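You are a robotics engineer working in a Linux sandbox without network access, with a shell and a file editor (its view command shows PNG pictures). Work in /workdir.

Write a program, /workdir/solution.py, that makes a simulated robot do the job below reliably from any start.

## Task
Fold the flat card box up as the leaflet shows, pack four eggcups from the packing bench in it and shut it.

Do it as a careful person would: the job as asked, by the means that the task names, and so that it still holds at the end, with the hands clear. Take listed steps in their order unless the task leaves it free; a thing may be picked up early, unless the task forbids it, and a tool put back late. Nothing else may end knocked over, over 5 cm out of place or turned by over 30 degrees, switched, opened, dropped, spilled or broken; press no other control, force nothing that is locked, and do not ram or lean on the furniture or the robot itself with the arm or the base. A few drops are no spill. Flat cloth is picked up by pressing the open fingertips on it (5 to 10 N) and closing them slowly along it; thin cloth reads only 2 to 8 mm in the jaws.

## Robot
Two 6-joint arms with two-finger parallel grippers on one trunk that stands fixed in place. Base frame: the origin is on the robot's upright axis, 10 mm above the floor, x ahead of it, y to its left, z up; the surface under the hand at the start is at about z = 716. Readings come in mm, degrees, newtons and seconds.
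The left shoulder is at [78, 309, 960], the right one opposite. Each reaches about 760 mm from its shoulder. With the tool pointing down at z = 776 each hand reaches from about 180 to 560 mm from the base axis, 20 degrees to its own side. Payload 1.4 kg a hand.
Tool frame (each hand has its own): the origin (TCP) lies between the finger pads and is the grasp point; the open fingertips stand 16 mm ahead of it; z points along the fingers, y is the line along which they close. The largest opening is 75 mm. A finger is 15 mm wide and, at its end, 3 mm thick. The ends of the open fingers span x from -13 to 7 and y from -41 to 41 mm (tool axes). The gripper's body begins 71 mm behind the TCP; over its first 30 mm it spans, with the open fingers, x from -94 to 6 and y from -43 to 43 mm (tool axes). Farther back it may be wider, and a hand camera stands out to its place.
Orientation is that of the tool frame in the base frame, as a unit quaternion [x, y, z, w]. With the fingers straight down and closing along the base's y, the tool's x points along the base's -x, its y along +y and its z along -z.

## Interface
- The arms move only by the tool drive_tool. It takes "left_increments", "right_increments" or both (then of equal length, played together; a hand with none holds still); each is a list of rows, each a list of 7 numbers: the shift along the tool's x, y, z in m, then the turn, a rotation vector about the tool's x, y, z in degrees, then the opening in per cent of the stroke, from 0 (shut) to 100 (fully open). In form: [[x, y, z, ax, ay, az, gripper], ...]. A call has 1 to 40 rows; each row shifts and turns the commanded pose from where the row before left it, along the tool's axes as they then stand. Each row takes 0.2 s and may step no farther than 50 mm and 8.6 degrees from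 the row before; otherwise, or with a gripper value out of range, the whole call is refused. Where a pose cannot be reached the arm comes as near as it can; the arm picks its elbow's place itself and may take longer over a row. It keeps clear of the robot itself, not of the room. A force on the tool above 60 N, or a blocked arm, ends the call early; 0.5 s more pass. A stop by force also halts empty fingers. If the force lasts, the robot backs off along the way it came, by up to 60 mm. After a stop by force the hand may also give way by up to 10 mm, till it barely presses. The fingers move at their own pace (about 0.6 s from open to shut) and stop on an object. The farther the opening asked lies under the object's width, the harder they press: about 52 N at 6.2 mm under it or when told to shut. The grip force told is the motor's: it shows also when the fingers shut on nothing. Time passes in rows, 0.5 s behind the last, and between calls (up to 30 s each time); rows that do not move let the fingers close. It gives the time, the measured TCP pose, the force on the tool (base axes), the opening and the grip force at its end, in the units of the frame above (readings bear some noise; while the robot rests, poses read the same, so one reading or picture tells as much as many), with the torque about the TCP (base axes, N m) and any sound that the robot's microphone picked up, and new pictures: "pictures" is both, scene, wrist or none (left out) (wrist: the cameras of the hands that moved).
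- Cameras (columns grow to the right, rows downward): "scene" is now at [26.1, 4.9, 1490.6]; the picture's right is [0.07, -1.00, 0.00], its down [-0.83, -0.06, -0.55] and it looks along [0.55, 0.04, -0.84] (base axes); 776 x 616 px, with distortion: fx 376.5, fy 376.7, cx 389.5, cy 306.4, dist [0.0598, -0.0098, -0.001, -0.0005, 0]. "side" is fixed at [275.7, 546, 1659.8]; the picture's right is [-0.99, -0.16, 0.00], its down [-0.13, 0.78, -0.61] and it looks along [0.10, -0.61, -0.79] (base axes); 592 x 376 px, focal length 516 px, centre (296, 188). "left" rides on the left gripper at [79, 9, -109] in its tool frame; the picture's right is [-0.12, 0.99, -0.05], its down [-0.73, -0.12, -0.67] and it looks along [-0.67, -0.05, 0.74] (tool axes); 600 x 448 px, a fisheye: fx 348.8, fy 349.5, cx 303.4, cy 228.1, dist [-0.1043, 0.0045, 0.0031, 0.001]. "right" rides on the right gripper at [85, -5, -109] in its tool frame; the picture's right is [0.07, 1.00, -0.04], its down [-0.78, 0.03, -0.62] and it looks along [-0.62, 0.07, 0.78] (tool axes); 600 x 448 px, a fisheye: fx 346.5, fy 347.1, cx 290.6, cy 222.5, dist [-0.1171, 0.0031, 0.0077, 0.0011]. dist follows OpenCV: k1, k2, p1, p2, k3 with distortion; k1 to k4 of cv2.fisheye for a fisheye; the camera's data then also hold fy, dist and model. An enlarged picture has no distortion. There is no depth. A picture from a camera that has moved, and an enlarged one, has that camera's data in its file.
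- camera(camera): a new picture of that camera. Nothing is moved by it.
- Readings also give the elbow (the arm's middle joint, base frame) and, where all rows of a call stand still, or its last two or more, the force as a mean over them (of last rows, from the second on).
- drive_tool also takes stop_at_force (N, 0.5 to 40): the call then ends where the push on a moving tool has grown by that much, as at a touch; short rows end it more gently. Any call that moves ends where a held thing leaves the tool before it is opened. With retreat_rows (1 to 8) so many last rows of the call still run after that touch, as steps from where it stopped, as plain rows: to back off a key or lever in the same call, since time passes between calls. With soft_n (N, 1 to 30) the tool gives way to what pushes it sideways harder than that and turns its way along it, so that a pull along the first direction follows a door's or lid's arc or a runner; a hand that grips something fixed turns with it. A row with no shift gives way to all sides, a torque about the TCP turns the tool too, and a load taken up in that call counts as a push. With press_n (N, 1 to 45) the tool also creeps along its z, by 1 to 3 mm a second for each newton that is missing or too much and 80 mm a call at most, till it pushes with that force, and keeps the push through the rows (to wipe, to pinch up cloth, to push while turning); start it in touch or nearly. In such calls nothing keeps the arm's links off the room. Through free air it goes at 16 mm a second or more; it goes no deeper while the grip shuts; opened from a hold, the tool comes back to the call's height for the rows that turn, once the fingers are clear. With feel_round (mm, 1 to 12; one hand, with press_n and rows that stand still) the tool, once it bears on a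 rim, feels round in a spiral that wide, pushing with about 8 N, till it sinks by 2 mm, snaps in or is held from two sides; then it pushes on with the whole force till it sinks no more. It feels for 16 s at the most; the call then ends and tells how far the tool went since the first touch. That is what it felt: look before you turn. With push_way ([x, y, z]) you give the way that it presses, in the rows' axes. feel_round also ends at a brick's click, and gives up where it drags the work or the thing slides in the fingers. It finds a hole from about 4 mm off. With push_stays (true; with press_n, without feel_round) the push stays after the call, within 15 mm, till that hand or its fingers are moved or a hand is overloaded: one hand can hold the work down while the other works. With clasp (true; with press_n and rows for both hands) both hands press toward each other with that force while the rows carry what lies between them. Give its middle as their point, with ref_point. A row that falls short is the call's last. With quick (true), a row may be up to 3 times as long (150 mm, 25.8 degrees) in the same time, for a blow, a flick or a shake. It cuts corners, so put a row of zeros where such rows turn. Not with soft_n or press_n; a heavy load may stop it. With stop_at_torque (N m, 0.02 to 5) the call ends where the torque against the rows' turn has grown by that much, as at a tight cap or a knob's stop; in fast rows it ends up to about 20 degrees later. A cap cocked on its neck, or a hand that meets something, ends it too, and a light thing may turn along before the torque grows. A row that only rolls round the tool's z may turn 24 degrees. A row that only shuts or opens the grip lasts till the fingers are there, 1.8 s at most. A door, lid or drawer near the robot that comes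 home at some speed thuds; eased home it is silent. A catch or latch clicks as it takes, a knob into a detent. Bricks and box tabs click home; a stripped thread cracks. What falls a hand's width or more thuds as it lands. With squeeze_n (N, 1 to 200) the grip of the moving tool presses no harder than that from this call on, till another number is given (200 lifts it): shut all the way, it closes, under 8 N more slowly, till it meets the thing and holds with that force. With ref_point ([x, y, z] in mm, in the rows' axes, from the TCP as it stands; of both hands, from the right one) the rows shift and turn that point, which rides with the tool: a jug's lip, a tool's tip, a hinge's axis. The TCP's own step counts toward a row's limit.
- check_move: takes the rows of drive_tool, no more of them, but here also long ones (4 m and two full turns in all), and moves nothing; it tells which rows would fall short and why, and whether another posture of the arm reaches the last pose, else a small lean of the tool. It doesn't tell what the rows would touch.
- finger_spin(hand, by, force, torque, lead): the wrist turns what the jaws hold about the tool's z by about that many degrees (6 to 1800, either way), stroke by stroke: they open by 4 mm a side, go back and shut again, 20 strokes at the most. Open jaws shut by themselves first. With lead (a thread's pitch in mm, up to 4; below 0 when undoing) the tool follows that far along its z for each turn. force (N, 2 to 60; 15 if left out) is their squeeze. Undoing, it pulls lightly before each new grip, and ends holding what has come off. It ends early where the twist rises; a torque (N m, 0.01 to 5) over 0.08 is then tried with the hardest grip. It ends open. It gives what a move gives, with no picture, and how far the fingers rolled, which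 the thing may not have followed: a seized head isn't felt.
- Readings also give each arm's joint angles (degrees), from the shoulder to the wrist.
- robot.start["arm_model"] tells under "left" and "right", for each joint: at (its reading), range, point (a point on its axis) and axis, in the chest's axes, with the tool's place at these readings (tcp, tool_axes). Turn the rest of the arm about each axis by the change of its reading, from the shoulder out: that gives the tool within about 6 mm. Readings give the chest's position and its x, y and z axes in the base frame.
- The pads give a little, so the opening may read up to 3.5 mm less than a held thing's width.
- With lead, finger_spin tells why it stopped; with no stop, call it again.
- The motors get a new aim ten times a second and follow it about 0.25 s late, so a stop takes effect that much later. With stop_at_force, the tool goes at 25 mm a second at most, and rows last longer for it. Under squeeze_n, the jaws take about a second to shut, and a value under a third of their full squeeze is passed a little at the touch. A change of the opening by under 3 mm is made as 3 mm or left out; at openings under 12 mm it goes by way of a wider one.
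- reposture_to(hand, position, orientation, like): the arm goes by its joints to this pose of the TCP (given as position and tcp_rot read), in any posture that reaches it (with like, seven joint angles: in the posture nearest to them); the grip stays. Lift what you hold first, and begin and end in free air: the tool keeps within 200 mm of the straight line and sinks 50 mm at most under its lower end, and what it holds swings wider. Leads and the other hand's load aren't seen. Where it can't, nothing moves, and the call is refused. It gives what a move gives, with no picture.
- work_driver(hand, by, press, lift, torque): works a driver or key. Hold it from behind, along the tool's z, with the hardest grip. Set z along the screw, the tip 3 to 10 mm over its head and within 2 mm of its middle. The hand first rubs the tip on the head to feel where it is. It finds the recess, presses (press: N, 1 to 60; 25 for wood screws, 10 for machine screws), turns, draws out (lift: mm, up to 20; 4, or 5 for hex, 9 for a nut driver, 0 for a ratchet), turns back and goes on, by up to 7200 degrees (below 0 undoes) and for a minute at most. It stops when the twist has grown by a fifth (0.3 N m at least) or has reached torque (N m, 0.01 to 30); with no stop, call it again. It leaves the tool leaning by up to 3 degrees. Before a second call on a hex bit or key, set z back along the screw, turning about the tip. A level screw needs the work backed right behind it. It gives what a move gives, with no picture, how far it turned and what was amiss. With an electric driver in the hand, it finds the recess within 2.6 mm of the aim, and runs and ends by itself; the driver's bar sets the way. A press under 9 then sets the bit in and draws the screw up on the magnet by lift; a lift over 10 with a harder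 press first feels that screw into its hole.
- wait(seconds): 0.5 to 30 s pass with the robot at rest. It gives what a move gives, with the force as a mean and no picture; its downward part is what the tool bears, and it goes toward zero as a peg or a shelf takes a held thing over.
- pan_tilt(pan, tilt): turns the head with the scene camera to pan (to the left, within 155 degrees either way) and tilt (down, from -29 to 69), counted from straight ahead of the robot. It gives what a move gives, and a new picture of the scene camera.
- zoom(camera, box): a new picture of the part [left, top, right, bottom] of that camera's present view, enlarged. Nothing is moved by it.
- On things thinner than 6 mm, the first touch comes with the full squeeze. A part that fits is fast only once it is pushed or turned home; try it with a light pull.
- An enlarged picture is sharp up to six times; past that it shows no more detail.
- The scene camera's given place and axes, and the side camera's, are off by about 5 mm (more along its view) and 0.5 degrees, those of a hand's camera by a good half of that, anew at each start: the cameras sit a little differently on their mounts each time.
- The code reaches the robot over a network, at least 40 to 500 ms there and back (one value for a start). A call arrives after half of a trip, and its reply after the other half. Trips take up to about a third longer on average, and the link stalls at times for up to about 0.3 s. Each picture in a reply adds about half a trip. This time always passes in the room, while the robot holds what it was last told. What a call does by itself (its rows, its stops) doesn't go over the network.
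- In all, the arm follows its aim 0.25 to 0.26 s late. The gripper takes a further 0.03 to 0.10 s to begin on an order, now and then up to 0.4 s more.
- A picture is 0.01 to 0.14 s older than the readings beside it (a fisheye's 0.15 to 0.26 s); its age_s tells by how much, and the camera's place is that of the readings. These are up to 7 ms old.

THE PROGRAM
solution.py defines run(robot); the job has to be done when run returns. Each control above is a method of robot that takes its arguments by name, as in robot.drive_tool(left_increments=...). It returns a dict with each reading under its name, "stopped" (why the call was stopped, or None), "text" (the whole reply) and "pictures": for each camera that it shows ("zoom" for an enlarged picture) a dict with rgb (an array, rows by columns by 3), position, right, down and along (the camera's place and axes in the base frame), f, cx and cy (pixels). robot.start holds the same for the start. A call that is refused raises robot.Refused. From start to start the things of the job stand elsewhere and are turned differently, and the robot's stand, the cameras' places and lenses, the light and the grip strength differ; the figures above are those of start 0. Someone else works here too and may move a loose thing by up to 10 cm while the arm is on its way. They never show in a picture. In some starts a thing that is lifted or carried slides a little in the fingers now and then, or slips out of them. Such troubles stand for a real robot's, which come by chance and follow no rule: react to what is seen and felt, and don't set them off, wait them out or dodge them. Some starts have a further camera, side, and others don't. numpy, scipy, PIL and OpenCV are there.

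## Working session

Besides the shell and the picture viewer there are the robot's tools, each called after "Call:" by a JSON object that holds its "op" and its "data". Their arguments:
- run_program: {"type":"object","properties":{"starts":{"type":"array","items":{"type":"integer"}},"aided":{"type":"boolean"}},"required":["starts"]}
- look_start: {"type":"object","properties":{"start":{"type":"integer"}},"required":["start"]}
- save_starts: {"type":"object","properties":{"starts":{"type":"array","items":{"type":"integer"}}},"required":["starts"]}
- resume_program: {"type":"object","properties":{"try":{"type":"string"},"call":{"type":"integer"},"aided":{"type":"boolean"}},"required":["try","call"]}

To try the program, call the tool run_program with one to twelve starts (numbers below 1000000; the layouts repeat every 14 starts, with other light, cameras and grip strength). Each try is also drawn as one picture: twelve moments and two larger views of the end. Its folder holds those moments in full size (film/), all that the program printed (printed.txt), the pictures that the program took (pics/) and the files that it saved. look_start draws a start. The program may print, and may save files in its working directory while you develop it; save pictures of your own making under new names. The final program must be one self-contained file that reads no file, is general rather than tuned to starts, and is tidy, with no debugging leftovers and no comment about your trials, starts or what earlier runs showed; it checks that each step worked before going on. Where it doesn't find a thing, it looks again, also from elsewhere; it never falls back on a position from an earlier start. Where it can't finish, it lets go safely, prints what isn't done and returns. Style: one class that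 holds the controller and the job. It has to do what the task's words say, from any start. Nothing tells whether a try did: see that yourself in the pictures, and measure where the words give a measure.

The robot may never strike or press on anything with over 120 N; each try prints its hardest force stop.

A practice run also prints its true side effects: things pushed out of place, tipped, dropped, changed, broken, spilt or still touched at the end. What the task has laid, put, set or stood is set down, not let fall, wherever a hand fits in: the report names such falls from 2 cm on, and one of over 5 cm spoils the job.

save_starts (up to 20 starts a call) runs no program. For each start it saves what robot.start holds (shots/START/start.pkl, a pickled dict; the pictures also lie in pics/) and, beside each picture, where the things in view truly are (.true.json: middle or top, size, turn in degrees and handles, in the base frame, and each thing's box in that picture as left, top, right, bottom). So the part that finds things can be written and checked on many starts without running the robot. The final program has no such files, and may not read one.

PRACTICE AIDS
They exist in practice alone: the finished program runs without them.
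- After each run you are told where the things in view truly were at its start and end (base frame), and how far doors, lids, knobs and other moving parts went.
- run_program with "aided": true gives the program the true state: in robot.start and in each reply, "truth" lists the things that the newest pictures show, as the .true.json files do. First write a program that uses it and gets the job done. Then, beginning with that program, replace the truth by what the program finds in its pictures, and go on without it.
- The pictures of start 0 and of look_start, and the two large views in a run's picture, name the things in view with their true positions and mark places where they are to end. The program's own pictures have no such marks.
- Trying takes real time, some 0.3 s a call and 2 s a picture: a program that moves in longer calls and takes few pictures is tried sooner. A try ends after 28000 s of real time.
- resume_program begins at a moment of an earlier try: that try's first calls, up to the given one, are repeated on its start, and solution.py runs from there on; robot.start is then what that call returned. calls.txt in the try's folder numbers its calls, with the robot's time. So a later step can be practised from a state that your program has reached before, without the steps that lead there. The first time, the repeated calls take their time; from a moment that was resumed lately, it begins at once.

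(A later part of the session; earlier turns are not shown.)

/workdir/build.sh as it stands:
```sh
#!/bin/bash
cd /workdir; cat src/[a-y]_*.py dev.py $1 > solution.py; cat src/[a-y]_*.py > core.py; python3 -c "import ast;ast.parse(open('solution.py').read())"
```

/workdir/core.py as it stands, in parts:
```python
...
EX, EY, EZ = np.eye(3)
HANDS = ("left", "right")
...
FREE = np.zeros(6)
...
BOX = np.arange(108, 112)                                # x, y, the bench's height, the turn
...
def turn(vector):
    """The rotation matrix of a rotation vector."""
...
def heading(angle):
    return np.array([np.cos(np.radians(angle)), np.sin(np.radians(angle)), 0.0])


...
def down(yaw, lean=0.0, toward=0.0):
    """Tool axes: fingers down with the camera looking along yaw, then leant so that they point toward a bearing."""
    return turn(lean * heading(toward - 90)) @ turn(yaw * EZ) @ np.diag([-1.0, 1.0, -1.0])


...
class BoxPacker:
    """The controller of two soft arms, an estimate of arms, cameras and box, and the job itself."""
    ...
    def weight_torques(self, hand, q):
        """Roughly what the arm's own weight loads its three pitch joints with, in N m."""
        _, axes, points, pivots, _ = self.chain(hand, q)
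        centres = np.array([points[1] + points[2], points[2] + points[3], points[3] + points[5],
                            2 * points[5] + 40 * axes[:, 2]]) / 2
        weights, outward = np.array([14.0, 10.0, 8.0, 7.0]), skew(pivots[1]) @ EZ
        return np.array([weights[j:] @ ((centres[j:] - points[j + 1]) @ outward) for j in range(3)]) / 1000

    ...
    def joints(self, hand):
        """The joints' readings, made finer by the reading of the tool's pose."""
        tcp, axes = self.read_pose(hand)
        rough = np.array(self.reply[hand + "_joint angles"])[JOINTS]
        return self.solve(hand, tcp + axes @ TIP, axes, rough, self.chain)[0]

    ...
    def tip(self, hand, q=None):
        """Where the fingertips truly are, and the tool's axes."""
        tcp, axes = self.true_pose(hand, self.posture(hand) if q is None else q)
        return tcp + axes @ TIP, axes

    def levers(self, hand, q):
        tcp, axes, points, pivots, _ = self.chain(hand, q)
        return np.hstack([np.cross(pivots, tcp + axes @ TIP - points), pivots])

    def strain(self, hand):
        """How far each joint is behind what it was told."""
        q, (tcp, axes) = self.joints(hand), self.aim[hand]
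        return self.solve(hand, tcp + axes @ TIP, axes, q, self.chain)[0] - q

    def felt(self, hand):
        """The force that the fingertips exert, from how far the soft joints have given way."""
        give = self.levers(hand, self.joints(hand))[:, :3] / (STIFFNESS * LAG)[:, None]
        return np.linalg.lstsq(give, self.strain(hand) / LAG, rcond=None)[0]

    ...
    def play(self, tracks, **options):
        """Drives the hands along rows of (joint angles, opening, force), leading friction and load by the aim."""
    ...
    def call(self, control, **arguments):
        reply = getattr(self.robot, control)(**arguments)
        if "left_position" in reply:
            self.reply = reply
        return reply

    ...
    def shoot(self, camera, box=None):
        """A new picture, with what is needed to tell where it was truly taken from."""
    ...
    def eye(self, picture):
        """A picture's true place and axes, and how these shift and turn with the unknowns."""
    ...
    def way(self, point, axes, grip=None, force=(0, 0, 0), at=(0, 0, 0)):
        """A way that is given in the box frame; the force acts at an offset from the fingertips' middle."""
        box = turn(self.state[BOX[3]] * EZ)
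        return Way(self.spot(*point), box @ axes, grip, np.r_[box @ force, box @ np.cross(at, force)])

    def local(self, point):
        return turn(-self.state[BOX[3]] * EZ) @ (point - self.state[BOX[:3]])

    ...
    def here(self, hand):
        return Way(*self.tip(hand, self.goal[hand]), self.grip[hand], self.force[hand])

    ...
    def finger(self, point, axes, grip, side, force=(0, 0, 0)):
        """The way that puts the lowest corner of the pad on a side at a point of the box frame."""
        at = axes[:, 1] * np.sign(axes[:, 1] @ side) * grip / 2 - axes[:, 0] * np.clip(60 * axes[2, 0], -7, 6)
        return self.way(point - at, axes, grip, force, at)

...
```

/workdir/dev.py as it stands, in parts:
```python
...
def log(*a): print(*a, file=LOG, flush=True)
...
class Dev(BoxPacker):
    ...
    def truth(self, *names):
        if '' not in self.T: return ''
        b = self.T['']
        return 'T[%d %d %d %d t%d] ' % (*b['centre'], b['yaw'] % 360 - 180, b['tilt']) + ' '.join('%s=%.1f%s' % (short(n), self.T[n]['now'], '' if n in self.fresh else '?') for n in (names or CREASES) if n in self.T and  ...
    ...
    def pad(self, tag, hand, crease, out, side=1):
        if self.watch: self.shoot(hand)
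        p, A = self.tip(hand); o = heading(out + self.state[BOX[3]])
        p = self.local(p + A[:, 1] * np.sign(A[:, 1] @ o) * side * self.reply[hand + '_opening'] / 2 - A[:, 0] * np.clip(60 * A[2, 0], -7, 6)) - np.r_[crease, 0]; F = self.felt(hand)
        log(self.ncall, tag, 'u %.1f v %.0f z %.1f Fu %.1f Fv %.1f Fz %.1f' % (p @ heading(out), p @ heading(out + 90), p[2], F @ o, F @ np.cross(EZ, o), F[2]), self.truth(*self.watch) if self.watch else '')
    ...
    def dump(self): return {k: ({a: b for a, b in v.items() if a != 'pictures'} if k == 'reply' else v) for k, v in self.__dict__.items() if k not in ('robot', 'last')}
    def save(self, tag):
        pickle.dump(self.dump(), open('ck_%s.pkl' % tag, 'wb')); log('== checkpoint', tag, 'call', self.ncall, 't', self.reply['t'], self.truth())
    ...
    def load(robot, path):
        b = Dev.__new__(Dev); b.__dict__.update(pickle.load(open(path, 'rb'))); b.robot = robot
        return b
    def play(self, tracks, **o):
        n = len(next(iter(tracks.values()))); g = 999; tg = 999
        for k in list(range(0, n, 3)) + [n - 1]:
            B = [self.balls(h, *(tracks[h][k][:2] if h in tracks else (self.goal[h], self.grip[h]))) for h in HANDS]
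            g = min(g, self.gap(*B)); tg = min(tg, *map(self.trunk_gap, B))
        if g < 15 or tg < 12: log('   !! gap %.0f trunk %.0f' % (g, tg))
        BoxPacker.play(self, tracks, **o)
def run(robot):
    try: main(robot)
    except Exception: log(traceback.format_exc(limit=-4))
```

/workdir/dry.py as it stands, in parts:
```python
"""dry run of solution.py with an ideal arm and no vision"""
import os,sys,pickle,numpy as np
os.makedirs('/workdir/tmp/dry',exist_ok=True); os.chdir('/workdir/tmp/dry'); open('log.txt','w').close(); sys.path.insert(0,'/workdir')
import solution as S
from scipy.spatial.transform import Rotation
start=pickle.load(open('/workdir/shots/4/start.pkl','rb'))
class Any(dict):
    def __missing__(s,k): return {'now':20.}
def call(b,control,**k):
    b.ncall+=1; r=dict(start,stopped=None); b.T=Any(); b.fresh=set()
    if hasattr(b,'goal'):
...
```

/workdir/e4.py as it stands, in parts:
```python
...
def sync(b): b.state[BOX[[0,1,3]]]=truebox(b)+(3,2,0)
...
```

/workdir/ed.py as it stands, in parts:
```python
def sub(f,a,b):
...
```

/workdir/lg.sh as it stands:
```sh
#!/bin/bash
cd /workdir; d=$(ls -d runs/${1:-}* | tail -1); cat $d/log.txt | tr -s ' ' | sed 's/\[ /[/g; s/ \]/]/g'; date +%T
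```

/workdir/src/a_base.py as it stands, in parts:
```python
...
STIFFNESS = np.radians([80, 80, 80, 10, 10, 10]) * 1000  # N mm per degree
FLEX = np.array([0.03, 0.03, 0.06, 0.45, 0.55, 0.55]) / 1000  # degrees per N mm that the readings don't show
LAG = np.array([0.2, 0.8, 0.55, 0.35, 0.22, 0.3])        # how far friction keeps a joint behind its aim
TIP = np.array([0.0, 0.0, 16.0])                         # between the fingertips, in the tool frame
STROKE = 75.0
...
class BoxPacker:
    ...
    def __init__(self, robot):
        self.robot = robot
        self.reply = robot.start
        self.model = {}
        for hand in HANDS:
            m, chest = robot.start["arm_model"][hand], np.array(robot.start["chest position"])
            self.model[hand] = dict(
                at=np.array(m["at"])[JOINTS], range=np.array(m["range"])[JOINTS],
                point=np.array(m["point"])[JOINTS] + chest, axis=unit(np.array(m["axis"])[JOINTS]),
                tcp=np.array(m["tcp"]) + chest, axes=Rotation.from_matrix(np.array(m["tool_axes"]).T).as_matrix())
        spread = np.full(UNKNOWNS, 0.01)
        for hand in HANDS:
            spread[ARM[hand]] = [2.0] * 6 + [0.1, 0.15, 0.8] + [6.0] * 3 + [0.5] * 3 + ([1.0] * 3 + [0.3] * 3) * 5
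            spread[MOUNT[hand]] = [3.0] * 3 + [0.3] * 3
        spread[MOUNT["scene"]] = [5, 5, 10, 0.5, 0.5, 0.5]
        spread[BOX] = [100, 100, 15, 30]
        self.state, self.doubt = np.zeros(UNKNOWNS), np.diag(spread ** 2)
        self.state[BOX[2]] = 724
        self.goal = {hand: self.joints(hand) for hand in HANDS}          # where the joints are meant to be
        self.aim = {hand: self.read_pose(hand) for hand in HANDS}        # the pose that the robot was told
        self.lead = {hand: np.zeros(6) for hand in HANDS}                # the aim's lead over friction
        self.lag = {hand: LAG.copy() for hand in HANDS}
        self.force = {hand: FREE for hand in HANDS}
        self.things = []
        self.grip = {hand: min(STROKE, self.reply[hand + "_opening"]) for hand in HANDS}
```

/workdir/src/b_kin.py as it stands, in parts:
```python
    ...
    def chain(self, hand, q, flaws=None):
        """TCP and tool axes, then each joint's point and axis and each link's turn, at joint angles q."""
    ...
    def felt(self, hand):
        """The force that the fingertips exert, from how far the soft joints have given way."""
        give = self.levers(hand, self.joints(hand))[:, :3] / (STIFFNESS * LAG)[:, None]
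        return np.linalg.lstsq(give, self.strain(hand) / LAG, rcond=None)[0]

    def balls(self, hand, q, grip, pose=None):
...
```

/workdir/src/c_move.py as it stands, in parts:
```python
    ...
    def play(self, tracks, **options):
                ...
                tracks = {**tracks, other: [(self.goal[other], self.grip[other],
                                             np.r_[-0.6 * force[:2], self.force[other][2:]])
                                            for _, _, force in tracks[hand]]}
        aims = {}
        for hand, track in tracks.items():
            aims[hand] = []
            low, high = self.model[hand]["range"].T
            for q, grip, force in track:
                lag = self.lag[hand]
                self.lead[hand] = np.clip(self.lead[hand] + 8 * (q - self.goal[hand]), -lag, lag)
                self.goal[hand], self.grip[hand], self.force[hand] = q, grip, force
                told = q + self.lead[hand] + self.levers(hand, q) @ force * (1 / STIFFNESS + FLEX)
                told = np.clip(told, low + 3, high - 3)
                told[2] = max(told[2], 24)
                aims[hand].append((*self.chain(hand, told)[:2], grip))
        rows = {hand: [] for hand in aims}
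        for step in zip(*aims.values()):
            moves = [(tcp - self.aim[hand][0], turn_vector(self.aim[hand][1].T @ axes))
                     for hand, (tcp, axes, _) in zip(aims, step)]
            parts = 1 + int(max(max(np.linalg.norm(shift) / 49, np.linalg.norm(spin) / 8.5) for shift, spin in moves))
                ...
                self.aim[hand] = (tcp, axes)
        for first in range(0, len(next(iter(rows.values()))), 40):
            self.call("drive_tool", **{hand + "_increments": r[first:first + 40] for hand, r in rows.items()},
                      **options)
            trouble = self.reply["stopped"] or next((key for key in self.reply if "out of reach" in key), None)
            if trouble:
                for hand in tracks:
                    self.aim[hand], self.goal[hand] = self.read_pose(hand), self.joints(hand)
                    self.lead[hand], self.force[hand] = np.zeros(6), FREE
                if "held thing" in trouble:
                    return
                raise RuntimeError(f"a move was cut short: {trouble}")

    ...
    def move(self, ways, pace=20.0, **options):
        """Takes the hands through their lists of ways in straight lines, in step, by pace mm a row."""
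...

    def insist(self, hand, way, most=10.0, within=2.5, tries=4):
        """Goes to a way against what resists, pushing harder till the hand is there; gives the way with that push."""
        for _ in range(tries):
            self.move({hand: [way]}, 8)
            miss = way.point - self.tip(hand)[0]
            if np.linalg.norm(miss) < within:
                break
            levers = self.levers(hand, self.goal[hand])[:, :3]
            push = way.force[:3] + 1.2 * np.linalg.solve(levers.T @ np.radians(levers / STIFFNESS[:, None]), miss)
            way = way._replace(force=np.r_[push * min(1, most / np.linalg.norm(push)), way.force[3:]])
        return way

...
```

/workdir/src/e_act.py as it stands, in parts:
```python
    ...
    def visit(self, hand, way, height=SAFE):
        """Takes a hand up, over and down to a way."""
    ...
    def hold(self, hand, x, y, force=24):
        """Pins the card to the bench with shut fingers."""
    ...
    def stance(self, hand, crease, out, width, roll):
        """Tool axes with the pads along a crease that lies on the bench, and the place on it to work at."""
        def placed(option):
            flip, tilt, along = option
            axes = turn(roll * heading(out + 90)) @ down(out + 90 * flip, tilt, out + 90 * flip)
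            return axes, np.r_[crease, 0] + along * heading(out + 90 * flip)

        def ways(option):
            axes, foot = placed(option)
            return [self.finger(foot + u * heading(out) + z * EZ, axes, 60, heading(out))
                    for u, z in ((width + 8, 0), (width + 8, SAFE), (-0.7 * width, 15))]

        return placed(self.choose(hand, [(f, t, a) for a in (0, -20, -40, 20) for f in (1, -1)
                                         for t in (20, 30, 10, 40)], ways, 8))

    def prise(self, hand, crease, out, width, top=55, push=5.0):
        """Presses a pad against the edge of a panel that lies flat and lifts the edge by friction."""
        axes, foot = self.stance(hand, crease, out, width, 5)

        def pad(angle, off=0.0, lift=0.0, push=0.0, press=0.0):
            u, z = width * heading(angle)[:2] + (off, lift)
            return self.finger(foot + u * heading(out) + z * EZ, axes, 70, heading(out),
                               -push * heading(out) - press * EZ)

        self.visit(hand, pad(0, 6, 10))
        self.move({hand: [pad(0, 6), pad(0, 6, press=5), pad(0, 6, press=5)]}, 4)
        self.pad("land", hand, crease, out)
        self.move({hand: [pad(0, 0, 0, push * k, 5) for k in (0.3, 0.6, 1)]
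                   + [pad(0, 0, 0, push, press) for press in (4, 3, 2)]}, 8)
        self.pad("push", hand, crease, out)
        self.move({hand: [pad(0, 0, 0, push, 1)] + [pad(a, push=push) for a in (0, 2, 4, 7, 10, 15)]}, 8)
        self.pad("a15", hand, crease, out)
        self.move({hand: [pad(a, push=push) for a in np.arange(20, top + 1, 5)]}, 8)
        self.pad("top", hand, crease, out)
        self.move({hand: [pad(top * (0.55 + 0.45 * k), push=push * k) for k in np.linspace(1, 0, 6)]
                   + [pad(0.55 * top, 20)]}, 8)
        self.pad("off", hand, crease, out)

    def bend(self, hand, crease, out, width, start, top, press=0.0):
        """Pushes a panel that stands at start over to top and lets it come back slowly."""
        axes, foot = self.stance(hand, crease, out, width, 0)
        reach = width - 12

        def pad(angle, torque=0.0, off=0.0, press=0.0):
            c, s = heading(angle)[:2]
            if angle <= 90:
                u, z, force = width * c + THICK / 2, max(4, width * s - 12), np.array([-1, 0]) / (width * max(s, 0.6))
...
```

View /workdir/tmp/a.png

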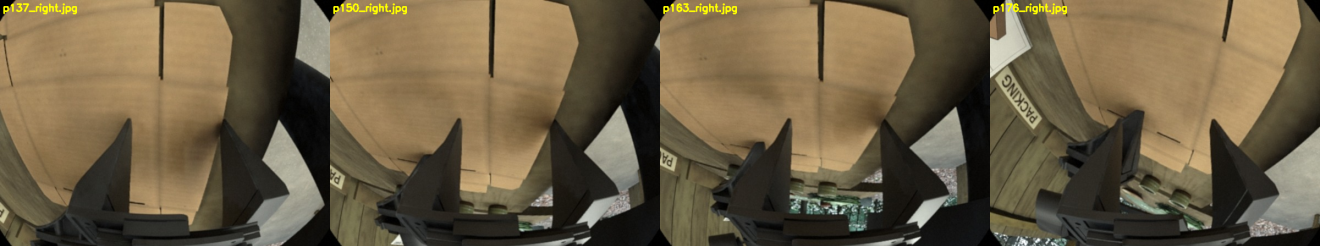

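```bash
cd /workdir && cat > a10.py <<'E'
import sys,pickle,glob,numpy as np
from core import *
np.set_printoptions(precision=2, suppress=True, linewidth=200)
for h in HANDS:
    seen=set()
    for f in sorted(glob.glob('runs/021_start4/p*.pkl')):
        p,d=pickle.load(open(f,'rb')); b=BoxPacker.__new__(BoxPacker); b.__dict__.update(d)
        q=b.joints(h); k=tuple(q.round())
        if k in seen or np.any(b.force[h]): continue
        seen.add(k); print(h[0],f[-7:-4],q.round().astype(int),b.strain(h),''.join('+' if x>0 else '-' for x in b.lead[h]),b.weight_torques(h,q).round(1))
    print(b.lag[h])
E
python3 a10.py | tr -s ' '
```

```text
l 008 [-61 15 90 76 90 -2] [-0.35 -0.99 0.18 -0.16 -0.09 -0.11] --++-- [ 7.2 5. -0. ]
l 024 [ 43 35 97 41 81 -85] [ 0.14 0.59 0.31 0.19 -0.26 -0.06] +++--- [9.5 4.7 0.2]
l 026 [ 38 31 118 -4 108 70] [-0.19 -0.78 0.82 -0.6 0.45 0.33] --+-++ [8.7 4.4 0.8]
l 028 [ 36 27 114 23 68 -13] [-0.19 -0.5 -0.33 0.36 -0.28 -0.5 ] ---+-- [8.2 4.4 0.4]
l 074 [-61 17 91 76 91 -2] [-0.09 0.31 -1.05 0.7 0.49 0.53] -+-+++ [ 7.4 4.9 -0.1]
l 104 [ 35 40 101 24 81 -28] [-0.13 1.05 -0.33 0.27 -0.48 -0.38] +++--- [9.8 4.4 0.3]
l 108 [ 26 28 109 40 80 -98] [-0.4 -0.7 0.06 0.79 -0.23 -0.37] --++-- [8.3 4.3 0.1]
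l 110 [ 29 17 128 19 68 -14] [-0.18 -0.63 0.14 0.26 -0.49 0.3 ] +-+--+ [6.6 4.1 0.4]
l 112 [ 52 45 81 54 81 -24] [-0.31 0.52 -0.45 0.76 0.39 -0.5 ] ++-++- [10.6 4.7 0. ]
l 114 [ 55 54 68 34 104 83] [-0.11 0.92 -0.6 0.12 0.12 0.09] ++--++ [12.1 5.3 0.5]
l 116 [ 41 55 65 31 102 45] [-0.47 0.83 -0.39 0.02 -0.35 -0.57] -+---- [12.4 5.5 0.6]
l 118 [ 21 45 89 23 52 -73] [-0.39 -0.83 0.11 0.35 -0.47 -0.7 ] --+--- [10.8 4.8 0.5]
l 120 [ 24 53 65 59 77 -88] [-0.03 0.55 -0.54 0.58 0.47 -0.31] ++-++- [11.7 4.9 0.1]
l 122 [ 33 39 91 43 72 -60] [-0.02 -0.34 -0.53 0.74 -0.27 0.37] +-+--+ [10. 4.7 0.2]
l 124 [ 40 41 101 0 73 41] [-0.06 0.59 0.22 0.14 0.37 0.29] +++-++ [10.3 4.7 0.8]
l 126 [ 21 28 111 25 80 -17] [-0.33 -1.07 0.42 0.74 0.6 -0.44] --+++- [8.4 4.5 0.4]
l 136 [43 54 82 33 88 -7] [-0.22 -1.23 -0.48 0.23 0.13 -0.02] +--+-+ [11.3 4.5 0.3]
l 145 [37 53 91 4 83 35] [-0.39 -0.6 -0.77 1.12 0.37 -0.48] +-++-+ [11.3 4.5 0.7]
l 154 [ 35 37 118 10 58 -60] [-0.09 -0.35 -1.31 1.37 0.67 -0.1 ] +--+-+ [8.6 3.5 0.3]
l 163 [ 54 73 44 42 82 -19] [-0.05 -0.31 -2.43 1.54 0.13 -0.12] +--+++ [13.5 5.4 0.5]
l 173 [-60 17 90 76 91 -2] [-0.25 -0.95 -0.49 1.12 0.51 0.31] --++++ [ 7.4 4.9 -0.1]
[0.19 0.74 0.36 0.27 0.38 0.36]
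r 008 [-62 15 90 75 90 -2] [-0.02 0.07 -0.54 0.17 0.08 -0.04] -+--+- [ 7.2 5. -0. ]
r 012 [ 17 22 127 21 89 -5] [ 0.12 0.27 0.85 -0.37 0.22 -0.06] +++--- [7. 3.8 0.2]
r 016 [ 14 20 120 35 80 -23] [-0.29 -0.93 -0.38 0.59 -0.04 -0.51] ---+-- [7.1 4.2 0.1]
r 018 [ 37 18 138 -8 117 -17] [ 0.07 -0.54 0.92 -0.86 0.33 -0.02] +-+-++ [6.4 3.8 0.7]
r 020 [-18 36 106 58 59 -54] [-0.16 0.1 0.33 0.09 -0.19 -0.28] -+-+-- [ 8.5 3.6 -0.4]
r 024 [-63 16 91 73 89 -5] [-0.08 -0.72 -1.02 0.71 0.56 0.53] ---+++ [ 7.4 5. -0. ]
r 074 [-62 16 90 74 90 -5] [-0.42 -0.54 -0.18 0.41 -0.05 -0.55] ---++- [7.3 5.1 0. ]
r 077 [ 33 34 110 18 81 -26] [-0.18 0.68 0.95 -0.7 -0.43 -0.22] +++--- [9. 4.3 0.4]
r 081 [ -4 27 111 41 78 -50] [-0.59 -0.65 0.12 0.31 -0.18 -0.73] --++-- [8. 4.2 0. ]
r 083 [ -2 29 117 49 56 -43] [-0.06 0.5 0.38 0.27 -0.34 0.24] ++++-+ [ 7.5 3.4 -0.3]
r 085 [ 12 22 126 4 86 -67] [-0.26 -0.36 -0.2 0.31 0.12 -1. ] +-+-+- [7.4 4.3 0.6]
r 087 [26 54 63 51 87 -1] [ 0.15 1.13 -1.09 1.06 0.15 0.47] ++-+++ [12. 5.2 0.3]
r 089 [ 43 53 70 28 104 -5] [-0.22 -0.51 0.71 -1.09 0.44 -0.74] +-+-+- [12.2 5.4 0.6]
r 091 [ 36 36 108 -1 61 -16] [-0.28 -0.52 0.34 -0.09 -0.52 -0.45] --+--- [9.6 4.6 0.8]
r 093 [ 54 38 91 37 81 -17] [-0.15 0.97 -0.75 0.62 -0.04 -0.52] ++-++- [10.1 4.9 0.3]
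r 095 [ 42 16 126 23 73 -54] [-0.5 -0.03 0.09 -0.09 -0.47 -0.78] --+--- [6.6 4.2 0.3]
r 097 [ 16 13 148 -14 61 -102] [-0.21 -0.83 1.03 -0.62 -0.44 -0.2 ] --+--- [5.3 3.4 0.7]
r 099 [ -6 15 128 22 73 -62] [-0.09 0.34 -0.4 0.53 0.6 0.25] -+-+++ [6.4 4.2 0.3]
r 104 [-63 15 90 74 89 -6] [ 0.01 0.35 -0.79 0.89 0.65 0.38] -+-+++ [7.3 5.1 0. ]
r 173 [40 48 92 24 87 -5] [-0.2 -0.96 -0.06 0.45 0.16 -0.3 ] +--+-+ [10.7 4.4 0.4]
r 182 [ 25 43 114 -10 78 28] [ 0.06 -0.61 -0.48 0.52 0.27 -0.24] +-++-+ [9.5 3.8 0.7]
r 191 [ 43 41 113 2 63 -46] [-0.2 -0.99 0.2 -0.24 -0.18 -0.31] +-++-+ [9.3 3.8 0.5]
r 200 [ 16 32 127 6 70 -52] [ 0.02 -0.65 -1.1 0.58 0.12 0.21] ---++- [7.7 3.3 0.4]
[0.19 0.39 0.52 0.16 0.49 0.37]
```

```bash
cd /workdir && cat > e6.py <<'E'
def main(robot):
    b=Dev(robot); rng=np.random.default_rng(1); D=[]
    for h in HANDS: b.lag[h]=np.zeros(6)
    def go(qs,n):
        d={h:qs[h]-b.goal[h] for h in HANDS}
        b.play({h:[(b.goal[h]+t*d[h],75,FREE) for t in np.arange(1,n+1)/n] for h in HANDS})
        s0={h:b.strain(h) for h in HANDS}; b.call('wait',seconds=.5)
        D.append({h:(b.joints(h),d[h],s0[h],b.strain(h),b.weight_torques(h,b.joints(h)),np.r_[b.reply[h+'_contact_force'],b.reply[h+'_wrist_torque']],b.levers(h,b.joints(h))) for h in HANDS})
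    for base in ([0,20,100,50,90,0],[-10,45,60,50,70,-50],[0,20,100,50,90,0],[10,10,125,0,100,60],[0,20,100,50,90,0]):
        go({h:np.array(base,float) for h in HANDS},12)
        for i in range(8):
            s=rng.choice([-1,1],6) if i%2==0 else -s
            go({h:b.goal[h]+3.0*s for h in HANDS},4)
    pickle.dump(D,open('D.pkl','wb'))
E
./build.sh "e4.py e6.py"
```

```text
(no output)
```

Call:
{"op": "run_program", "data": {"starts": [4]}}

```text
start 4: the program ran to its end; ended at 130 s after 90 calls; force stops 0; side effects: none; picture: runs/027_start4/film.png
truly, at the start (base frame, mm): flat card box middle [351.0, -161.0, 718.0], turned 171.0 degrees; eggcup middle [532.0, 34.0, 735.0], turned -174.0 degrees; flat card box inside top [351.0, -163.0, 720.0], turned 171.0 degrees; eggcup middle [316.0, 134.0, 735.0], turned 69.0 degrees; eggcup middle [448.0, 103.0, 735.0], turned 138.0 degrees; eggcup middle [262.0, 31.0, 735.0], turned -32.0 degrees; flat card box right side middle [245.0, -144.0, 718.0], turned to -0.0 degrees (shut 90.0, open 0.0); flat card box inner wall middle [377.0, 7.0, 718.0], turned to -0.0 degrees (shut 90.0, open 0.0); flat card box wall top middle [373.0, -22.0, 718.0], turned to -0.0 degrees (shut 90.0, open 0.0); flat card box right back ear middle [228.0, -255.0, 718.0], turned to 0.0 degrees (shut 90.0, open 0.0); flat card box back wall middle [334.0, -272.0, 718.0], turned to -0.0 degrees (shut 90.0, open 0.0); flat card box right front ear middle [263.0, -33.0, 718.0], turned to -0.0 degrees (shut 90.0, open 0.0); flat card box front wall middle [369.0, -50.0, 718.0], turned to -0.0 degrees (shut 90.0, open 0.0); flat card box left side middle [457.0, -178.0, 718.0], turned to -0.0 degrees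 (shut 90.0, open 0.0); flat card box left back ear middle [440.0, -288.0, 718.0], turned to 0.0 degrees (shut 90.0, open 0.0); flat card box left front ear middle [474.0, -66.0, 718.0], turned to -0.0 degrees (shut 90.0, open 0.0)
truly, at the end (base frame, mm): flat card box middle [351.0, -161.0, 718.0], turned 171.0 degrees; eggcup middle [532.0, 34.0, 735.0], turned -174.0 degrees; flat card box inside top [351.0, -163.0, 720.0], turned 171.0 degrees; eggcup middle [316.0, 134.0, 735.0], turned 69.0 degrees; eggcup middle [448.0, 103.0, 735.0], turned 138.0 degrees; eggcup middle [262.0, 31.0, 735.0], turned -32.0 degrees; flat card box left back ear middle [440.0, -288.0, 718.0], turned to 0.0 degrees (shut 90.0, open 0.0); flat card box back wall middle [334.0, -272.0, 718.0], turned to -0.0 degrees (shut 90.0, open 0.0); flat card box left lid wing middle [412.0, -396.0, 718.0], turned to 0.0 degrees (shut 90.0, open 0.0); flat card box lid middle [317.0, -378.0, 718.0], turned to 0.0 degrees (shut 90.0, open 0.0); flat card box left side middle [457.0, -178.0, 718.0], turned to -0.0 degrees (shut 90.0, open 0.0); flat card box right back ear middle [228.0, -255.0, 718.0], turned to 0.0 degrees (shut 90.0, open 0.0); flat card box right lid wing middle [221.0, -366.0, 718.0], turned to 0.0 degrees (shut 90.0, open 0.0); flat card box lid flap middle [301.0, -479.0, 718.0], turned to 0.0 degrees (shut 90.0, open 0.0); flat card box right side middle [245.0, -144.0, 718.0], turned to -0.0 degrees (shut 90.0, open 0.0); flat card box left front ear middle [474.0, -66.0, 718.0], turned to -0.0 degrees (shut 90.0, open 0.0)
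truly, parts that move: flat card box right side turns from 90 (shut) to 0 (open) degrees: -0 at the start, -0 to -0 on the way, -0 at the end; flat card box inner wall turns from 90 (shut) to 0 (open) degrees: -0 at the start, -0 to -0 on the way, -0 at the end; flat card box wall top turns from 90 (shut) to 0 (open) degrees: -0 at the start, -0 to -0 on the way, -0 at the end; flat card box right back ear turns from 90 (shut) to 0 (open) degrees: 0 at the start, 0 to 0 on the way, 0 at the end; flat card box back wall turns from 90 (shut) to 0 (open) degrees: -0 at the start, -0 to -0 on the way, -0 at the end; flat card box right front ear turns from 90 (shut) to 0 (open) degrees: -0 at the start, -0 to -0 on the way, -0 at the end; flat card box front wall turns from 90 (shut) to 0 (open) degrees: -0 at the start, -0 to -0 on the way, -0 at the end; flat card box left side turns from 90 (shut) to 0 (open) degrees: -0 at the start, -0 to -0 on the way, -0 at the end
```

```bash
cd /workdir && ./lg.sh; python3 -c "
import pickle,numpy as np
np.set_printoptions(precision=2, suppress=True, linewidth=200)
D=pickle.load(open('runs/027_start4/D.pkl','rb'))
for d in D[:27]+D[36:39]:
    q,v,s0,s,g,F,L=d['right']; print(''.join('+' if x>0 else '-' for x in v),s,'%.2f'%np.abs(s-s0).max())
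" | tr -s ' '
```

```text
17:40:41
-++-+- [-0.2 0.55 0.08 -0.08 -0.17 -0.29] 0.23
-+++-- [-0.18 0.51 0.32 0.11 -0.39 -0.33] 0.13
+---++ [ 0.08 -0.64 -0.68 -0.08 0.25 0.19] 0.03
++--+- [ 0.21 0.52 -0.65 0.11 0.32 -0.4 ] 0.29
--++-+ [-0.35 -0.59 0.37 0.09 -0.47 0.28] 0.14
-+--++ [-0.05 0.68 -0.69 -0.13 0.37 0.25] 0.16
+-++-- [-0.12 -0.49 0.09 0.38 -0.43 -0.76] 0.02
--++++ [-0.31 -0.49 -0.04 0.75 0.35 0.24] 0.12
++---- [-0.13 0.52 -0.56 -0.09 -0.53 -0.66] 0.11
-+---- [-0.23 0.42 0. 0.06 -0.67 -0.57] 0.04
+--+-- [ 0.09 -0.9 -0.51 0.24 -0.5 -0.25] 0.37
-++-++ [-0.34 0.6 0.12 -0.06 0.28 0.06] 0.02
--+--- [-0.24 -1.58 1.16 -1.06 -0.74 -0.14] 0.00
++-+++ [ 0.39 0.93 -0.55 0.42 0.71 0.45] 0.21
+-+--+ [ 0.04 -0.95 0.02 0.23 -0.3 0.12] 0.04
-+-++- [-0.11 0.95 -0.79 0.79 0.28 -0.25] 0.11
-----+ [-0.19 -0.56 -1.16 0.1 -0.44 0.51] 0.14
+++++- [ 0.25 0.58 0.34 0.2 0.39 -0.21] 0.01
+-+-++ [ 0.02 -0.66 0.26 0.05 0.13 0.25] 0.27
++-+-+ [ 0.11 0.62 -0.5 0.25 -0.26 0.29] 0.02
--+-+- [-0.22 -0.91 0.68 -0.7 0.3 -0.35] 0.05
+-+--+ [ 0.24 -0.53 0.24 -0.28 -0.27 0.17] 0.03
-+-++- [-0.41 0.59 -0.56 0.42 0.15 -0.42] 0.04
-+---+ [-0.23 0.4 -0.11 -0.54 -0.47 0.19] 0.06
+-+++- [ 0.43 -0.9 0.66 0.22 0.57 -0.41] 0.02
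-+-+++ [-0.35 0.54 -0.42 0.22 0.24 0.32] 0.00
+-+--- [ 0.19 -0.75 0.61 -0.57 -0.36 -0.35] 0.00
-+-+-- [-0.1 0.17 -0.2 0.36 -0.17 -0.42] 0.12
--++-+ [-0.12 -0.9 0.37 0.4 -0.34 0.45] 0.25
++--+- [ 0.21 0.67 -0.53 -0.27 0.33 -0.38] 0.02
```

```bash
cd /workdir && sed -i 's/q.round().astype(int),b.strain(h),/b.strain(h),q-np.array(b.reply[h+"_joint angles"])[JOINTS],/; s/,b.weight_torques(h,q).round(1)//' a10.py && python3 a10.py | tr -s ' ' | grep "^r" | head -12; python3 -c "
import pickle,numpy as np
np.set_printoptions(precision=2, suppress=True, linewidth=200)
D=pickle.load(open('runs/027_start4/D.pkl','rb'))
for h in ('left','right'):
  for k in (2,3):
    S=np.array([d[h][k] for d in D]); V=np.sign([d[h][1] for d in D]); m=np.arange(45)%9>0
    A=np.c_[V,np.ones(45)]; c=np.linalg.lstsq(A[m],S[m],rcond=None)[0]; r=S-A@c
    if k==3: print(c.T)
    print(h,k,'res',r[m].std(0),'cart',np.array([np.radians(r[i])@D[i][h][6][:,:3] for i in range(45)])[m].std(0))
"
```

```text
r 008 [-0.02 0.07 -0.54 0.17 0.08 -0.04] [ 0.04 0.05 0.01 -0.04 0.02 -0.02] -+--+-
r 012 [ 0.12 0.27 0.85 -0.37 0.22 -0.06] [ 0.02 -0.09 0.05 -0.13 0.05 -0.01] +++---
r 016 [-0.29 -0.93 -0.38 0.59 -0.04 -0.51] [-0.03 -0.06 -0.08 0.03 -0.03 0.03] ---+--
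r 018 [ 0.07 -0.54 0.92 -0.86 0.33 -0.02] [ 0.03 -0.07 0.12 -0.08 0.11 0.05] +-+-++
r 020 [-0.16 0.1 0.33 0.09 -0.19 -0.28] [-0.01 0.03 -0.02 -0.01 -0.01 0.06] -+-+--
r 024 [-0.08 -0.72 -1.02 0.71 0.56 0.53] [-0.04 0. -0.11 0.1 0.07 -0.02] ---+++
r 074 [-0.42 -0.54 -0.18 0.41 -0.05 -0.55] [-0.02 0. -0.09 -0.03 0. 0.04] ---++-
r 077 [-0.18 0.68 0.95 -0.7 -0.43 -0.22] [ 0.03 0.02 -0.03 0.08 0.1 0.02] +++---
r 081 [-0.59 -0.65 0.12 0.31 -0.18 -0.73] [ 0. -0.01 0.04 -0.08 -0.02 -0.02] --++--
r 083 [-0.06 0.5 0.38 0.27 -0.34 0.24] [-0.05 -0.02 0.08 -0.04 -0. -0.06] ++++-+
r 085 [-0.26 -0.36 -0.2 0.31 0.12 -1. ] [-0.06 0.05 0.07 -0.11 0. 0.02] +-+-+-
r 087 [ 0.15 1.13 -1.09 1.06 0.15 0.47] [-0. -0.15 0.24 -0.17 -0.01 -0.02] ++-+++
left 2 res [0.14 0.21 0.34 0.25 0.16 0.16] cart [0.77 0.89 0.96]
[[ 0.16  0.01  0.04 -0.02 -0.02  0.    0.14]
 [ 0.03  0.59 -0.01  0.08  0.03 -0.02 -0.17]
 [-0.07 -0.06  0.41 -0.12  0.01  0.03  0.08]
 [ 0.03 -0.01 -0.04  0.29  0.05 -0.   -0.08]
 [ 0.01  0.    0.03 -0.04  0.34  0.01  0.02]
 [-0.01  0.01  0.03  0.01 -0.03  0.29  0.04]]
left 3 res [0.13 0.19 0.29 0.2  0.15 0.17] cart [0.79 0.85 0.94]
right 2 res [0.13 0.19 0.28 0.24 0.13 0.15] cart [0.66 0.75 1.12]
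[[ 0.2  -0.    0.01  0.    0.03  0.   -0.01]
 [ 0.03  0.66 -0.03  0.05  0.05  0.07 -0.08]
 [-0.07 -0.05  0.42 -0.01 -0.03 -0.07 -0.07]
 [ 0.08  0.04 -0.02  0.31  0.05  0.06  0.04]
 [ 0.06 -0.    0.02  0.02  0.39  0.04  0.01]
 [-0.04  0.01  0.01  0.01  0.    0.34 -0.03]]
right 3 res [0.14 0.18 0.25 0.23 0.13 0.14] cart [0.66 0.75 1.15]
```

```bash
cd /workdir && python3 - <<'E'
from ed import sub
sub('src/a_base.py','''LAG = np.array([0.2, 0.8, 0.55, 0.35, 0.22, 0.3])        #''','''LAG = np.array([0.2, 0.7, 0.45, 0.3, 0.33, 0.3])         #''')
sub('src/a_base.py','''        self.lead = {hand: np.zeros(6) for hand in HANDS}                # the aim's lead over friction
        self.lag = {hand: LAG.copy() for hand in HANDS}
''','''        self.lead = {hand: np.zeros(6) for hand in HANDS}                # which way each joint last turned
        self.slack = {hand: SLACK for hand in HANDS}
''')
sub('src/a_base.py','TIP = np','''SLACK = (np.r_[LAG, np.zeros(12)],                       # friction, sag and the aim's offset, with their doubt
         np.diag(np.r_[LAG / 2, LAG / 2, 4, 4, 4, 0.5, 0.5, 0.5] ** 2))
TIP = np''')
sub('src/c_move.py','''                lag = self.lag[hand]
                self.lead[hand] = np.clip(self.lead[hand] + 8 * (q - self.goal[hand]), -lag, lag)
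''','''                self.lead[hand] = np.clip(self.lead[hand] + 12 * (q - self.goal[hand]), -1, 1)
''')
sub('src/c_move.py','''told = q + self.lead[hand] + self.levers(hand, q) @ force * (1 / STIFFNESS + FLEX)''','''told = (q + self.slack_slopes(hand, q) @ self.slack[hand][0]
                        + self.levers(hand, q) @ force * (1 / STIFFNESS + FLEX))''')
sub('src/c_move.py','''                    self.lead[hand], self.force[hand] = np.zeros(6), FREE
''','''                    self.slack[hand], self.force[hand] = SLACK, FREE
''')
s=open('src/c_move.py').read(); i=s.index('    def insist(')
s=s[:i].rstrip()+'''
        for hand in ways:
            self.gauge_slack(hand)

    def slack_slopes(self, hand, q):
        """How the joints' shortfall in free air grows with their friction, their sag and the aim's offset."""
        _, _, points, pivots, _ = self.chain(hand, q)
        twists = np.vstack([np.radians(np.cross(pivots, (400, 0, 760) - points)).T, pivots.T])
        return np.hstack([np.diag(self.lead[hand]), np.eye(6), np.linalg.inv(twists)])

    def gauge_slack(self, hand):
        """Learns from the shortfall that a move through free air has left."""
        q, (slack, doubt) = self.goal[hand], self.slack[hand]
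        slopes, scatter = self.slack_slopes(hand, q), np.linalg.inv(self.levers(hand, q).T) * np.repeat((30, 0.15), 3)
        gain = doubt @ slopes.T @ np.linalg.inv(slopes @ doubt @ slopes.T + scatter @ scatter.T + 0.02 * np.eye(6))
        self.slack[hand] = (slack + gain @ (self.strain(hand) - slopes @ slack),
                            doubt - gain @ slopes @ doubt + SLACK[1] / 400)

'''
open('src/c_move.py','w').write(s)
sub('src/b_kin.py','''        give = self.levers(hand, self.joints(hand))[:, :3] / (STIFFNESS * LAG)[:, None]
        return np.linalg.lstsq(give, self.strain(hand) / LAG, rcond=None)[0]
''','''        q, force = self.joints(hand), self.force[hand]
        give = self.levers(hand, q) / STIFFNESS[:, None]
        more = self.strain(hand) - self.slack_slopes(hand, q) @ self.slack[hand][0] - give @ force
        return force[:3] + np.linalg.lstsq(give[:, :3] / LAG[:, None], more / LAG, rcond=None)[0]
''')
s=open('src/e_act.py').read(); i=s.index('        self.visit(hand, pad(0, 6, 10))'); j=s.index('    def bend(')
s=s[:i]+'''        self.visit(hand, pad(0, 8, 10))
        self.move({hand: [pad(0, 8), pad(0, 8, press=4), pad(0, 8, press=5)]
                   + [pad(0, 0, 0, push * k, press) for k, press in ((0.5, 5), (1, 5), (1, 5), (1, 4), (1, 4))]}, 5)
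        self.pad("push", hand, crease, out)
        self.move({hand: [pad(0, 0, 0, push, 2)] + [pad(a, push=push) for a in (0, 3, 7, 12, 18, 24)]}, 8)
        self.pad("a24", hand, crease, out)
        self.move({hand: [pad(a, push=push) for a in np.arange(30, top + 1, 5)]}, 8)
        self.pad("top", hand, crease, out)
        self.move({hand: [pad(top * (0.55 + 0.45 * k), push=push * k) for k in np.linspace(1, 0, 6)]
                   + [pad(0.55 * top, 20)]}, 8)
        self.pad("off", hand, crease, out)

'''+s[j:]
s=s.replace('top=55, push=5.0','top=55, push=6.0').replace('self.stance(hand, crease, out, width, 5)','self.stance(hand, crease, out, width, 4)')
s=s.replace('''[(f, t, a) for a in (0, -20, -40, 20) for f in (1, -1)
                                         for t in (20, 30, 10, 40)]''','''[(f, t, a) for t in (20, 30, 10, 40) for f in (1, -1)
                                         for a in (0, -20, -40, 20)]''')
open('src/e_act.py','w').write(s)
sub('dev.py','''b.robot = robot
''','''b.robot = robot
        if 'lag' in b.__dict__:
            import glob
            b.slack = {h: SLACK for h in HANDS}; seen = set(); b.lead = {h: b.lead[h] / b.lag[h] for h in HANDS}; del b.lag
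            for f in sorted(glob.glob(os.path.dirname(path) + '/p*.pkl')):
                c = Dev.__new__(Dev); c.__dict__.update(pickle.load(open(f, 'rb'))[1]); c.slack = b.slack
                for h in HANDS:
                    k = (h, *c.goal[h].round()); c.lead[h] = np.sign(c.lead[h])
                    if c.ncall < 128 and k not in seen: seen.add(k); c.gauge_slack(h)
            for h in HANDS: log(10 * b.slack[h][0])
''')
E
cat > e5.py <<'E'
def main(robot):
    b=Dev.load(robot,'/workdir/runs/021_start4/ck_a.pkl')
    b.hold('left',0,40)
    for name,c,out in (('far side',(81.5,0),0),('near side',(-81.5,0),180)):
        b.watch=(name,name[:-4]+'front ear')
        b.prise('right',c,out,50.2); sync(b)
        if b.T[name]['now']>10: b.bend('right',c,out,50.2,25,140,6)
        sync(b)
    b.save('b')
E
./build.sh "e4.py e5.py" && python3 dry.py | cut -c1-160 | grep -v " u "
```

```text
[ 1.4  6.6  3.3  2.3  3.8  3.5 -0.2 -1.3 -0.2 -0.2 -1.2  0.6  2.1 25.5 -4.   3.9  1.8  1.3]
[  1.2   5.6   3.8   3.6   3.1   3.4  -0.1  -0.4   1.5  -1.2  -2.   -0.6   5.8 -18.4  -9.7  -3.4   1.3  -1.4]
   choose right (1, 20, -40) room 9
   choose right (1, 30, -20) room 8
   choose right (-1, 30, -20) room 9
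   choose right (-1, 30, -40) room 16
```

Call:
{"op": "resume_program", "data": {"try": "021_start4", "call": 128, "aided": true}}

```text
start 4: the program ran to its end; ended at 295 s after 24 calls; force stops 0; side effects: cup box is still touched; picture: runs/028_start4/film.png
truly, at the start (base frame, mm): flat card box middle [351.0, -161.0, 718.0], turned 171.0 degrees; eggcup middle [532.0, 34.0, 735.0], turned -174.0 degrees; flat card box inside top [351.0, -163.0, 720.0], turned 171.0 degrees; eggcup middle [316.0, 134.0, 735.0], turned 69.0 degrees; eggcup middle [448.0, 103.0, 735.0], turned 138.0 degrees; eggcup middle [262.0, 31.0, 735.0], turned -32.0 degrees; flat card box right side middle [245.0, -144.0, 718.0], turned to -0.0 degrees (shut 90.0, open 0.0); flat card box inner wall middle [377.0, 7.0, 718.0], turned to -0.0 degrees (shut 90.0, open 0.0); flat card box wall top middle [373.0, -22.0, 718.0], turned to -0.0 degrees (shut 90.0, open 0.0); flat card box right back ear middle [228.0, -255.0, 718.0], turned to 0.0 degrees (shut 90.0, open 0.0); flat card box back wall middle [334.0, -272.0, 718.0], turned to -0.0 degrees (shut 90.0, open 0.0); flat card box right front ear middle [263.0, -33.0, 718.0], turned to -0.0 degrees (shut 90.0, open 0.0); flat card box front wall middle [369.0, -50.0, 718.0], turned to -0.0 degrees (shut 90.0, open 0.0); flat card box left side middle [457.0, -178.0, 718.0], turned to -0.0 degrees (shut 90.0, open 0.0); flat card box left back ear middle [440.0, -288.0, 718.0], turned to 0.0 degrees (shut 90.0, open 0.0); flat card box left front ear middle [474.0, -66.0, 718.0], turned to -0.0 degrees (shut 90.0, open 0.0)
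truly, at the end (base frame, mm): flat card box middle [393.0, -18.0, 718.0], turned 175.0 degrees; eggcup middle [474.0, 300.0, 735.0], turned 165.0 degrees; flat card box inside top [393.0, -19.0, 720.0], turned 175.0 degrees; eggcup middle [393.0, 322.0, 735.0], turned 106.0 degrees; eggcup middle [553.0, 268.0, 735.0], turned -147.0 degrees; eggcup middle [305.0, 321.0, 735.0], turned 25.0 degrees; flat card box right side middle [286.0, -8.0, 718.0], turned to 0.2 degrees (shut 90.0, open 0.0); flat card box front wall middle [404.0, 94.0, 718.0], turned to 0.1 degrees (shut 90.0, open 0.0); flat card box right back ear middle [276.0, -119.0, 718.0], turned to 0.0 degrees (shut 90.0, open 0.0); flat card box wall top middle [406.0, 123.0, 718.0], turned to -0.0 degrees (shut 90.0, open 0.0); flat card box inner wall middle [409.0, 151.0, 718.0], turned to -0.0 degrees (shut 90.0, open 0.0); flat card box right front ear middle [297.0, 104.0, 718.0], turned to 0.0 degrees (shut 90.0, open 0.0); flat card box left side middle [500.0, -28.0, 718.0], turned to 0.4 degrees (shut 90.0, open 0.0); flat card box left front ear middle [510.0, 84.0, 718.0], turned to 0.0 degrees (shut 90.0, open 0.0); flat card box back wall middle [382.0, -130.0, 718.0], turned to 0.0 degrees (shut 90.0, open 0.0); flat card box right lid wing middle [275.0, -230.0, 718.0], turned to 0.0 degrees (shut 90.0, open 0.0)
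truly, parts that move: flat card box right side turns from 90 (shut) to 0 (open) degrees: -0 at the start, -0 to 0.2 on the way, 0.2 at the end; flat card box inner wall turns from 90 (shut) to 0 (open) degrees: -0 at the start, -0 to -0 on the way, -0 at the end; flat card box wall top turns from 90 (shut) to 0 (open) degrees: -0 at the start, -0 to -0 on the way, -0 at the end; flat card box right back ear turns from 90 (shut) to 0 (open) degrees: 0 at the start, 0 to 0 on the way, 0 at the end; flat card box back wall turns from 90 (shut) to 0 (open) degrees: -0 at the start, -0 to -0 on the way, 0 at the end; flat card box right front ear turns from 90 (shut) to 0 (open) degrees: -0 at the start, -0 to -0 on the way, 0 at the end; flat card box front wall turns from 90 (shut) to 0 (open) degrees: -0 at the start, -0 to 0.1 on the way, 0.1 at the end; flat card box left side turns from 90 (shut) to 0 (open) degrees: -0 at the start, -0 to 0.4 on the way, 0.4 at the end
```

```bash
cd /workdir && ./lg.sh
```

```text
[1.4 6.6 3.3 2.3 3.8 3.5 -0.2 -1.3 -0.2 -0.2 -1.2 0.6 2.1 25.5 -4. 3.9 1.8 1.3]
[1.2 5.6 3.8 3.6 3.1 3.4 -0.1 -0.4 1.5 -1.2 -2. -0.6 5.8 -18.4 -9.7 -3.4 1.3 -1.4]
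 choose right (1, 20, -40) room 9
135 push u 51.8 v -37 z 1.3 Fu -6.5 Fv -0.9 Fz -2.7 T[397 -16 718 -3 t0] FS=0.0 FFE=0.0
137 a24 u -5.6 v -48 z 5.5 Fu -0.4 Fv 0.2 Fz 1.9 T[392 -18 718 -6 t0] FS=0.4 FFE=0.0
139 top u -24.7 v -50 z 25.6 Fu -0.2 Fv 0.4 Fz -0.3 T[392 -18 718 -6 t0] FS=0.4 FFE=0.0
141 off u 63.0 v -40 z 27.7 Fu 0.4 Fv 0.2 Fz -1.3 T[392 -18 718 -6 t0] FS=0.4 FFE=0.0
 choose right (-1, 20, -40) room 12
146 push u 49.1 v 43 z 0.6 Fu -6.2 Fv -1.2 Fz -6.2 T[392 -18 718 -6 t0] NS=-0.0 NFE=0.0
148 a24 u 5.3 v 27 z 31.1 Fu -1.1 Fv -0.2 Fz -0.9 T[393 -18 718 -5 t0] NS=0.2 NFE=0.0
150 top u -15.9 v 27 z 49.3 Fu 0.4 Fv 0.5 Fz 1.3 T[393 -18 718 -5 t0] NS=0.2 NFE=0.0
152 off u 62.2 v 42 z 25.6 Fu -0.1 Fv -0.6 Fz -1.2 T[393 -18 718 -5 t0] NS=0.2 NFE=0.0
== checkpoint b call 152 t 294.6 T[393 -18 718 -5 t0] 
17:43:09
```

```bash
cd /workdir && cat > e5.py <<'E'
def main(robot):
    b=Dev.load(robot,'/workdir/runs/021_start4/ck_a.pkl'); hand='right'
    b.hold('left',20,30,30)
    def trial(crease,out,width,flip,tilt,roll,push,N=5,grip=70,top=12):
        axes = turn(roll * heading(out + 90)) @ down(out + 90 * flip, tilt, out + 90 * flip); foot=np.r_[crease,0]
        def pad(angle, off=0.0, lift=0.0, push=0.0, press=0.0):
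            u, z = width * heading(angle)[:2] + (off+(3 if grip==0 else 0), lift)
            return b.finger(foot + u * heading(out) + z * EZ, axes, grip, heading(out), -push * heading(out) - press * EZ)
        def uz():
            p, A = b.tip(hand); o = heading(out + b.state[BOX[3]])
            p = b.local(p + A[:, 1] * np.sign(A[:, 1] @ o) * b.reply[hand + '_opening'] / 2 - A[:, 0] * np.clip(60 * A[2, 0], -7, 6)) - foot
            return np.array([p@heading(out),p[2],b.felt(hand)[2]])
        b.move({hand:[b.here(hand)._replace(force=FREE,point=b.here(hand).point+10*EZ),pad(0,12,18)]},20)
        b.move({hand: [pad(0,9,6),pad(0, 9), pad(0, 9, press=N), pad(0, 9, press=N)]},5); s=[uz()]
        b.move({hand: [pad(0, 0, 0, push * k, N) for k in (0.5, 1,1)]+[pad(0,0,0,push,min(N,.7*push))]*2}, 5); s.append(uz())
        b.move({hand: [pad(0, 0, 0, push, 1)] + [pad(a, push=push) for a in (3, 7, top)]}, 8); s.append(uz())
        log('tilt',tilt,'roll',roll,'push',push,'grip',grip,*s,'OK' if s[-1][0]>40 else 'lost')
        if s[-1][0]>40: b.move({hand:[pad(0,push=push),pad(0,push=push/2),pad(0,10,2)]},9)
    b.visit(hand,b.way((-95,-60,20),down(90,20,90),70))
    for i,o in enumerate([(t,r,4.5) for r in (3,9) for t in (30,20,10,0)]+[(20,16,4.5),(0,16,4.5)]+[(t,r,4.5,5,0) for t in (20,0) for r in (5,13,20)]):
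        trial((-81.5,-55),180,50.2,-1,*o)
        if i%2: b.shoot(hand); sync(b); log(b.truth('near side'))
E
./build.sh "e4.py e5.py" && python3 dry.py | cut -c1-160 | grep -v "^tilt" | grep .
```

```text
[ 1.4  6.6  3.3  2.3  3.8  3.5 -0.2 -1.3 -0.2 -0.2 -1.2  0.6  2.1 25.5 -4.   3.9  1.8  1.3]
[  1.2   5.6   3.8   3.6   3.1   3.4  -0.1  -0.4   1.5  -1.2  -2.   -0.6   5.8 -18.4  -9.7  -3.4   1.3  -1.4]
   !! gap 14 trunk 66
   !! gap 14 trunk 71
   !! gap 15 trunk 61
   !! gap 12 trunk 59
   !! gap 12 trunk 63
   !! gap 12 trunk 53
   !! gap 14 trunk 49
   !! gap 13 trunk 53
   !! gap 13 trunk 43
```

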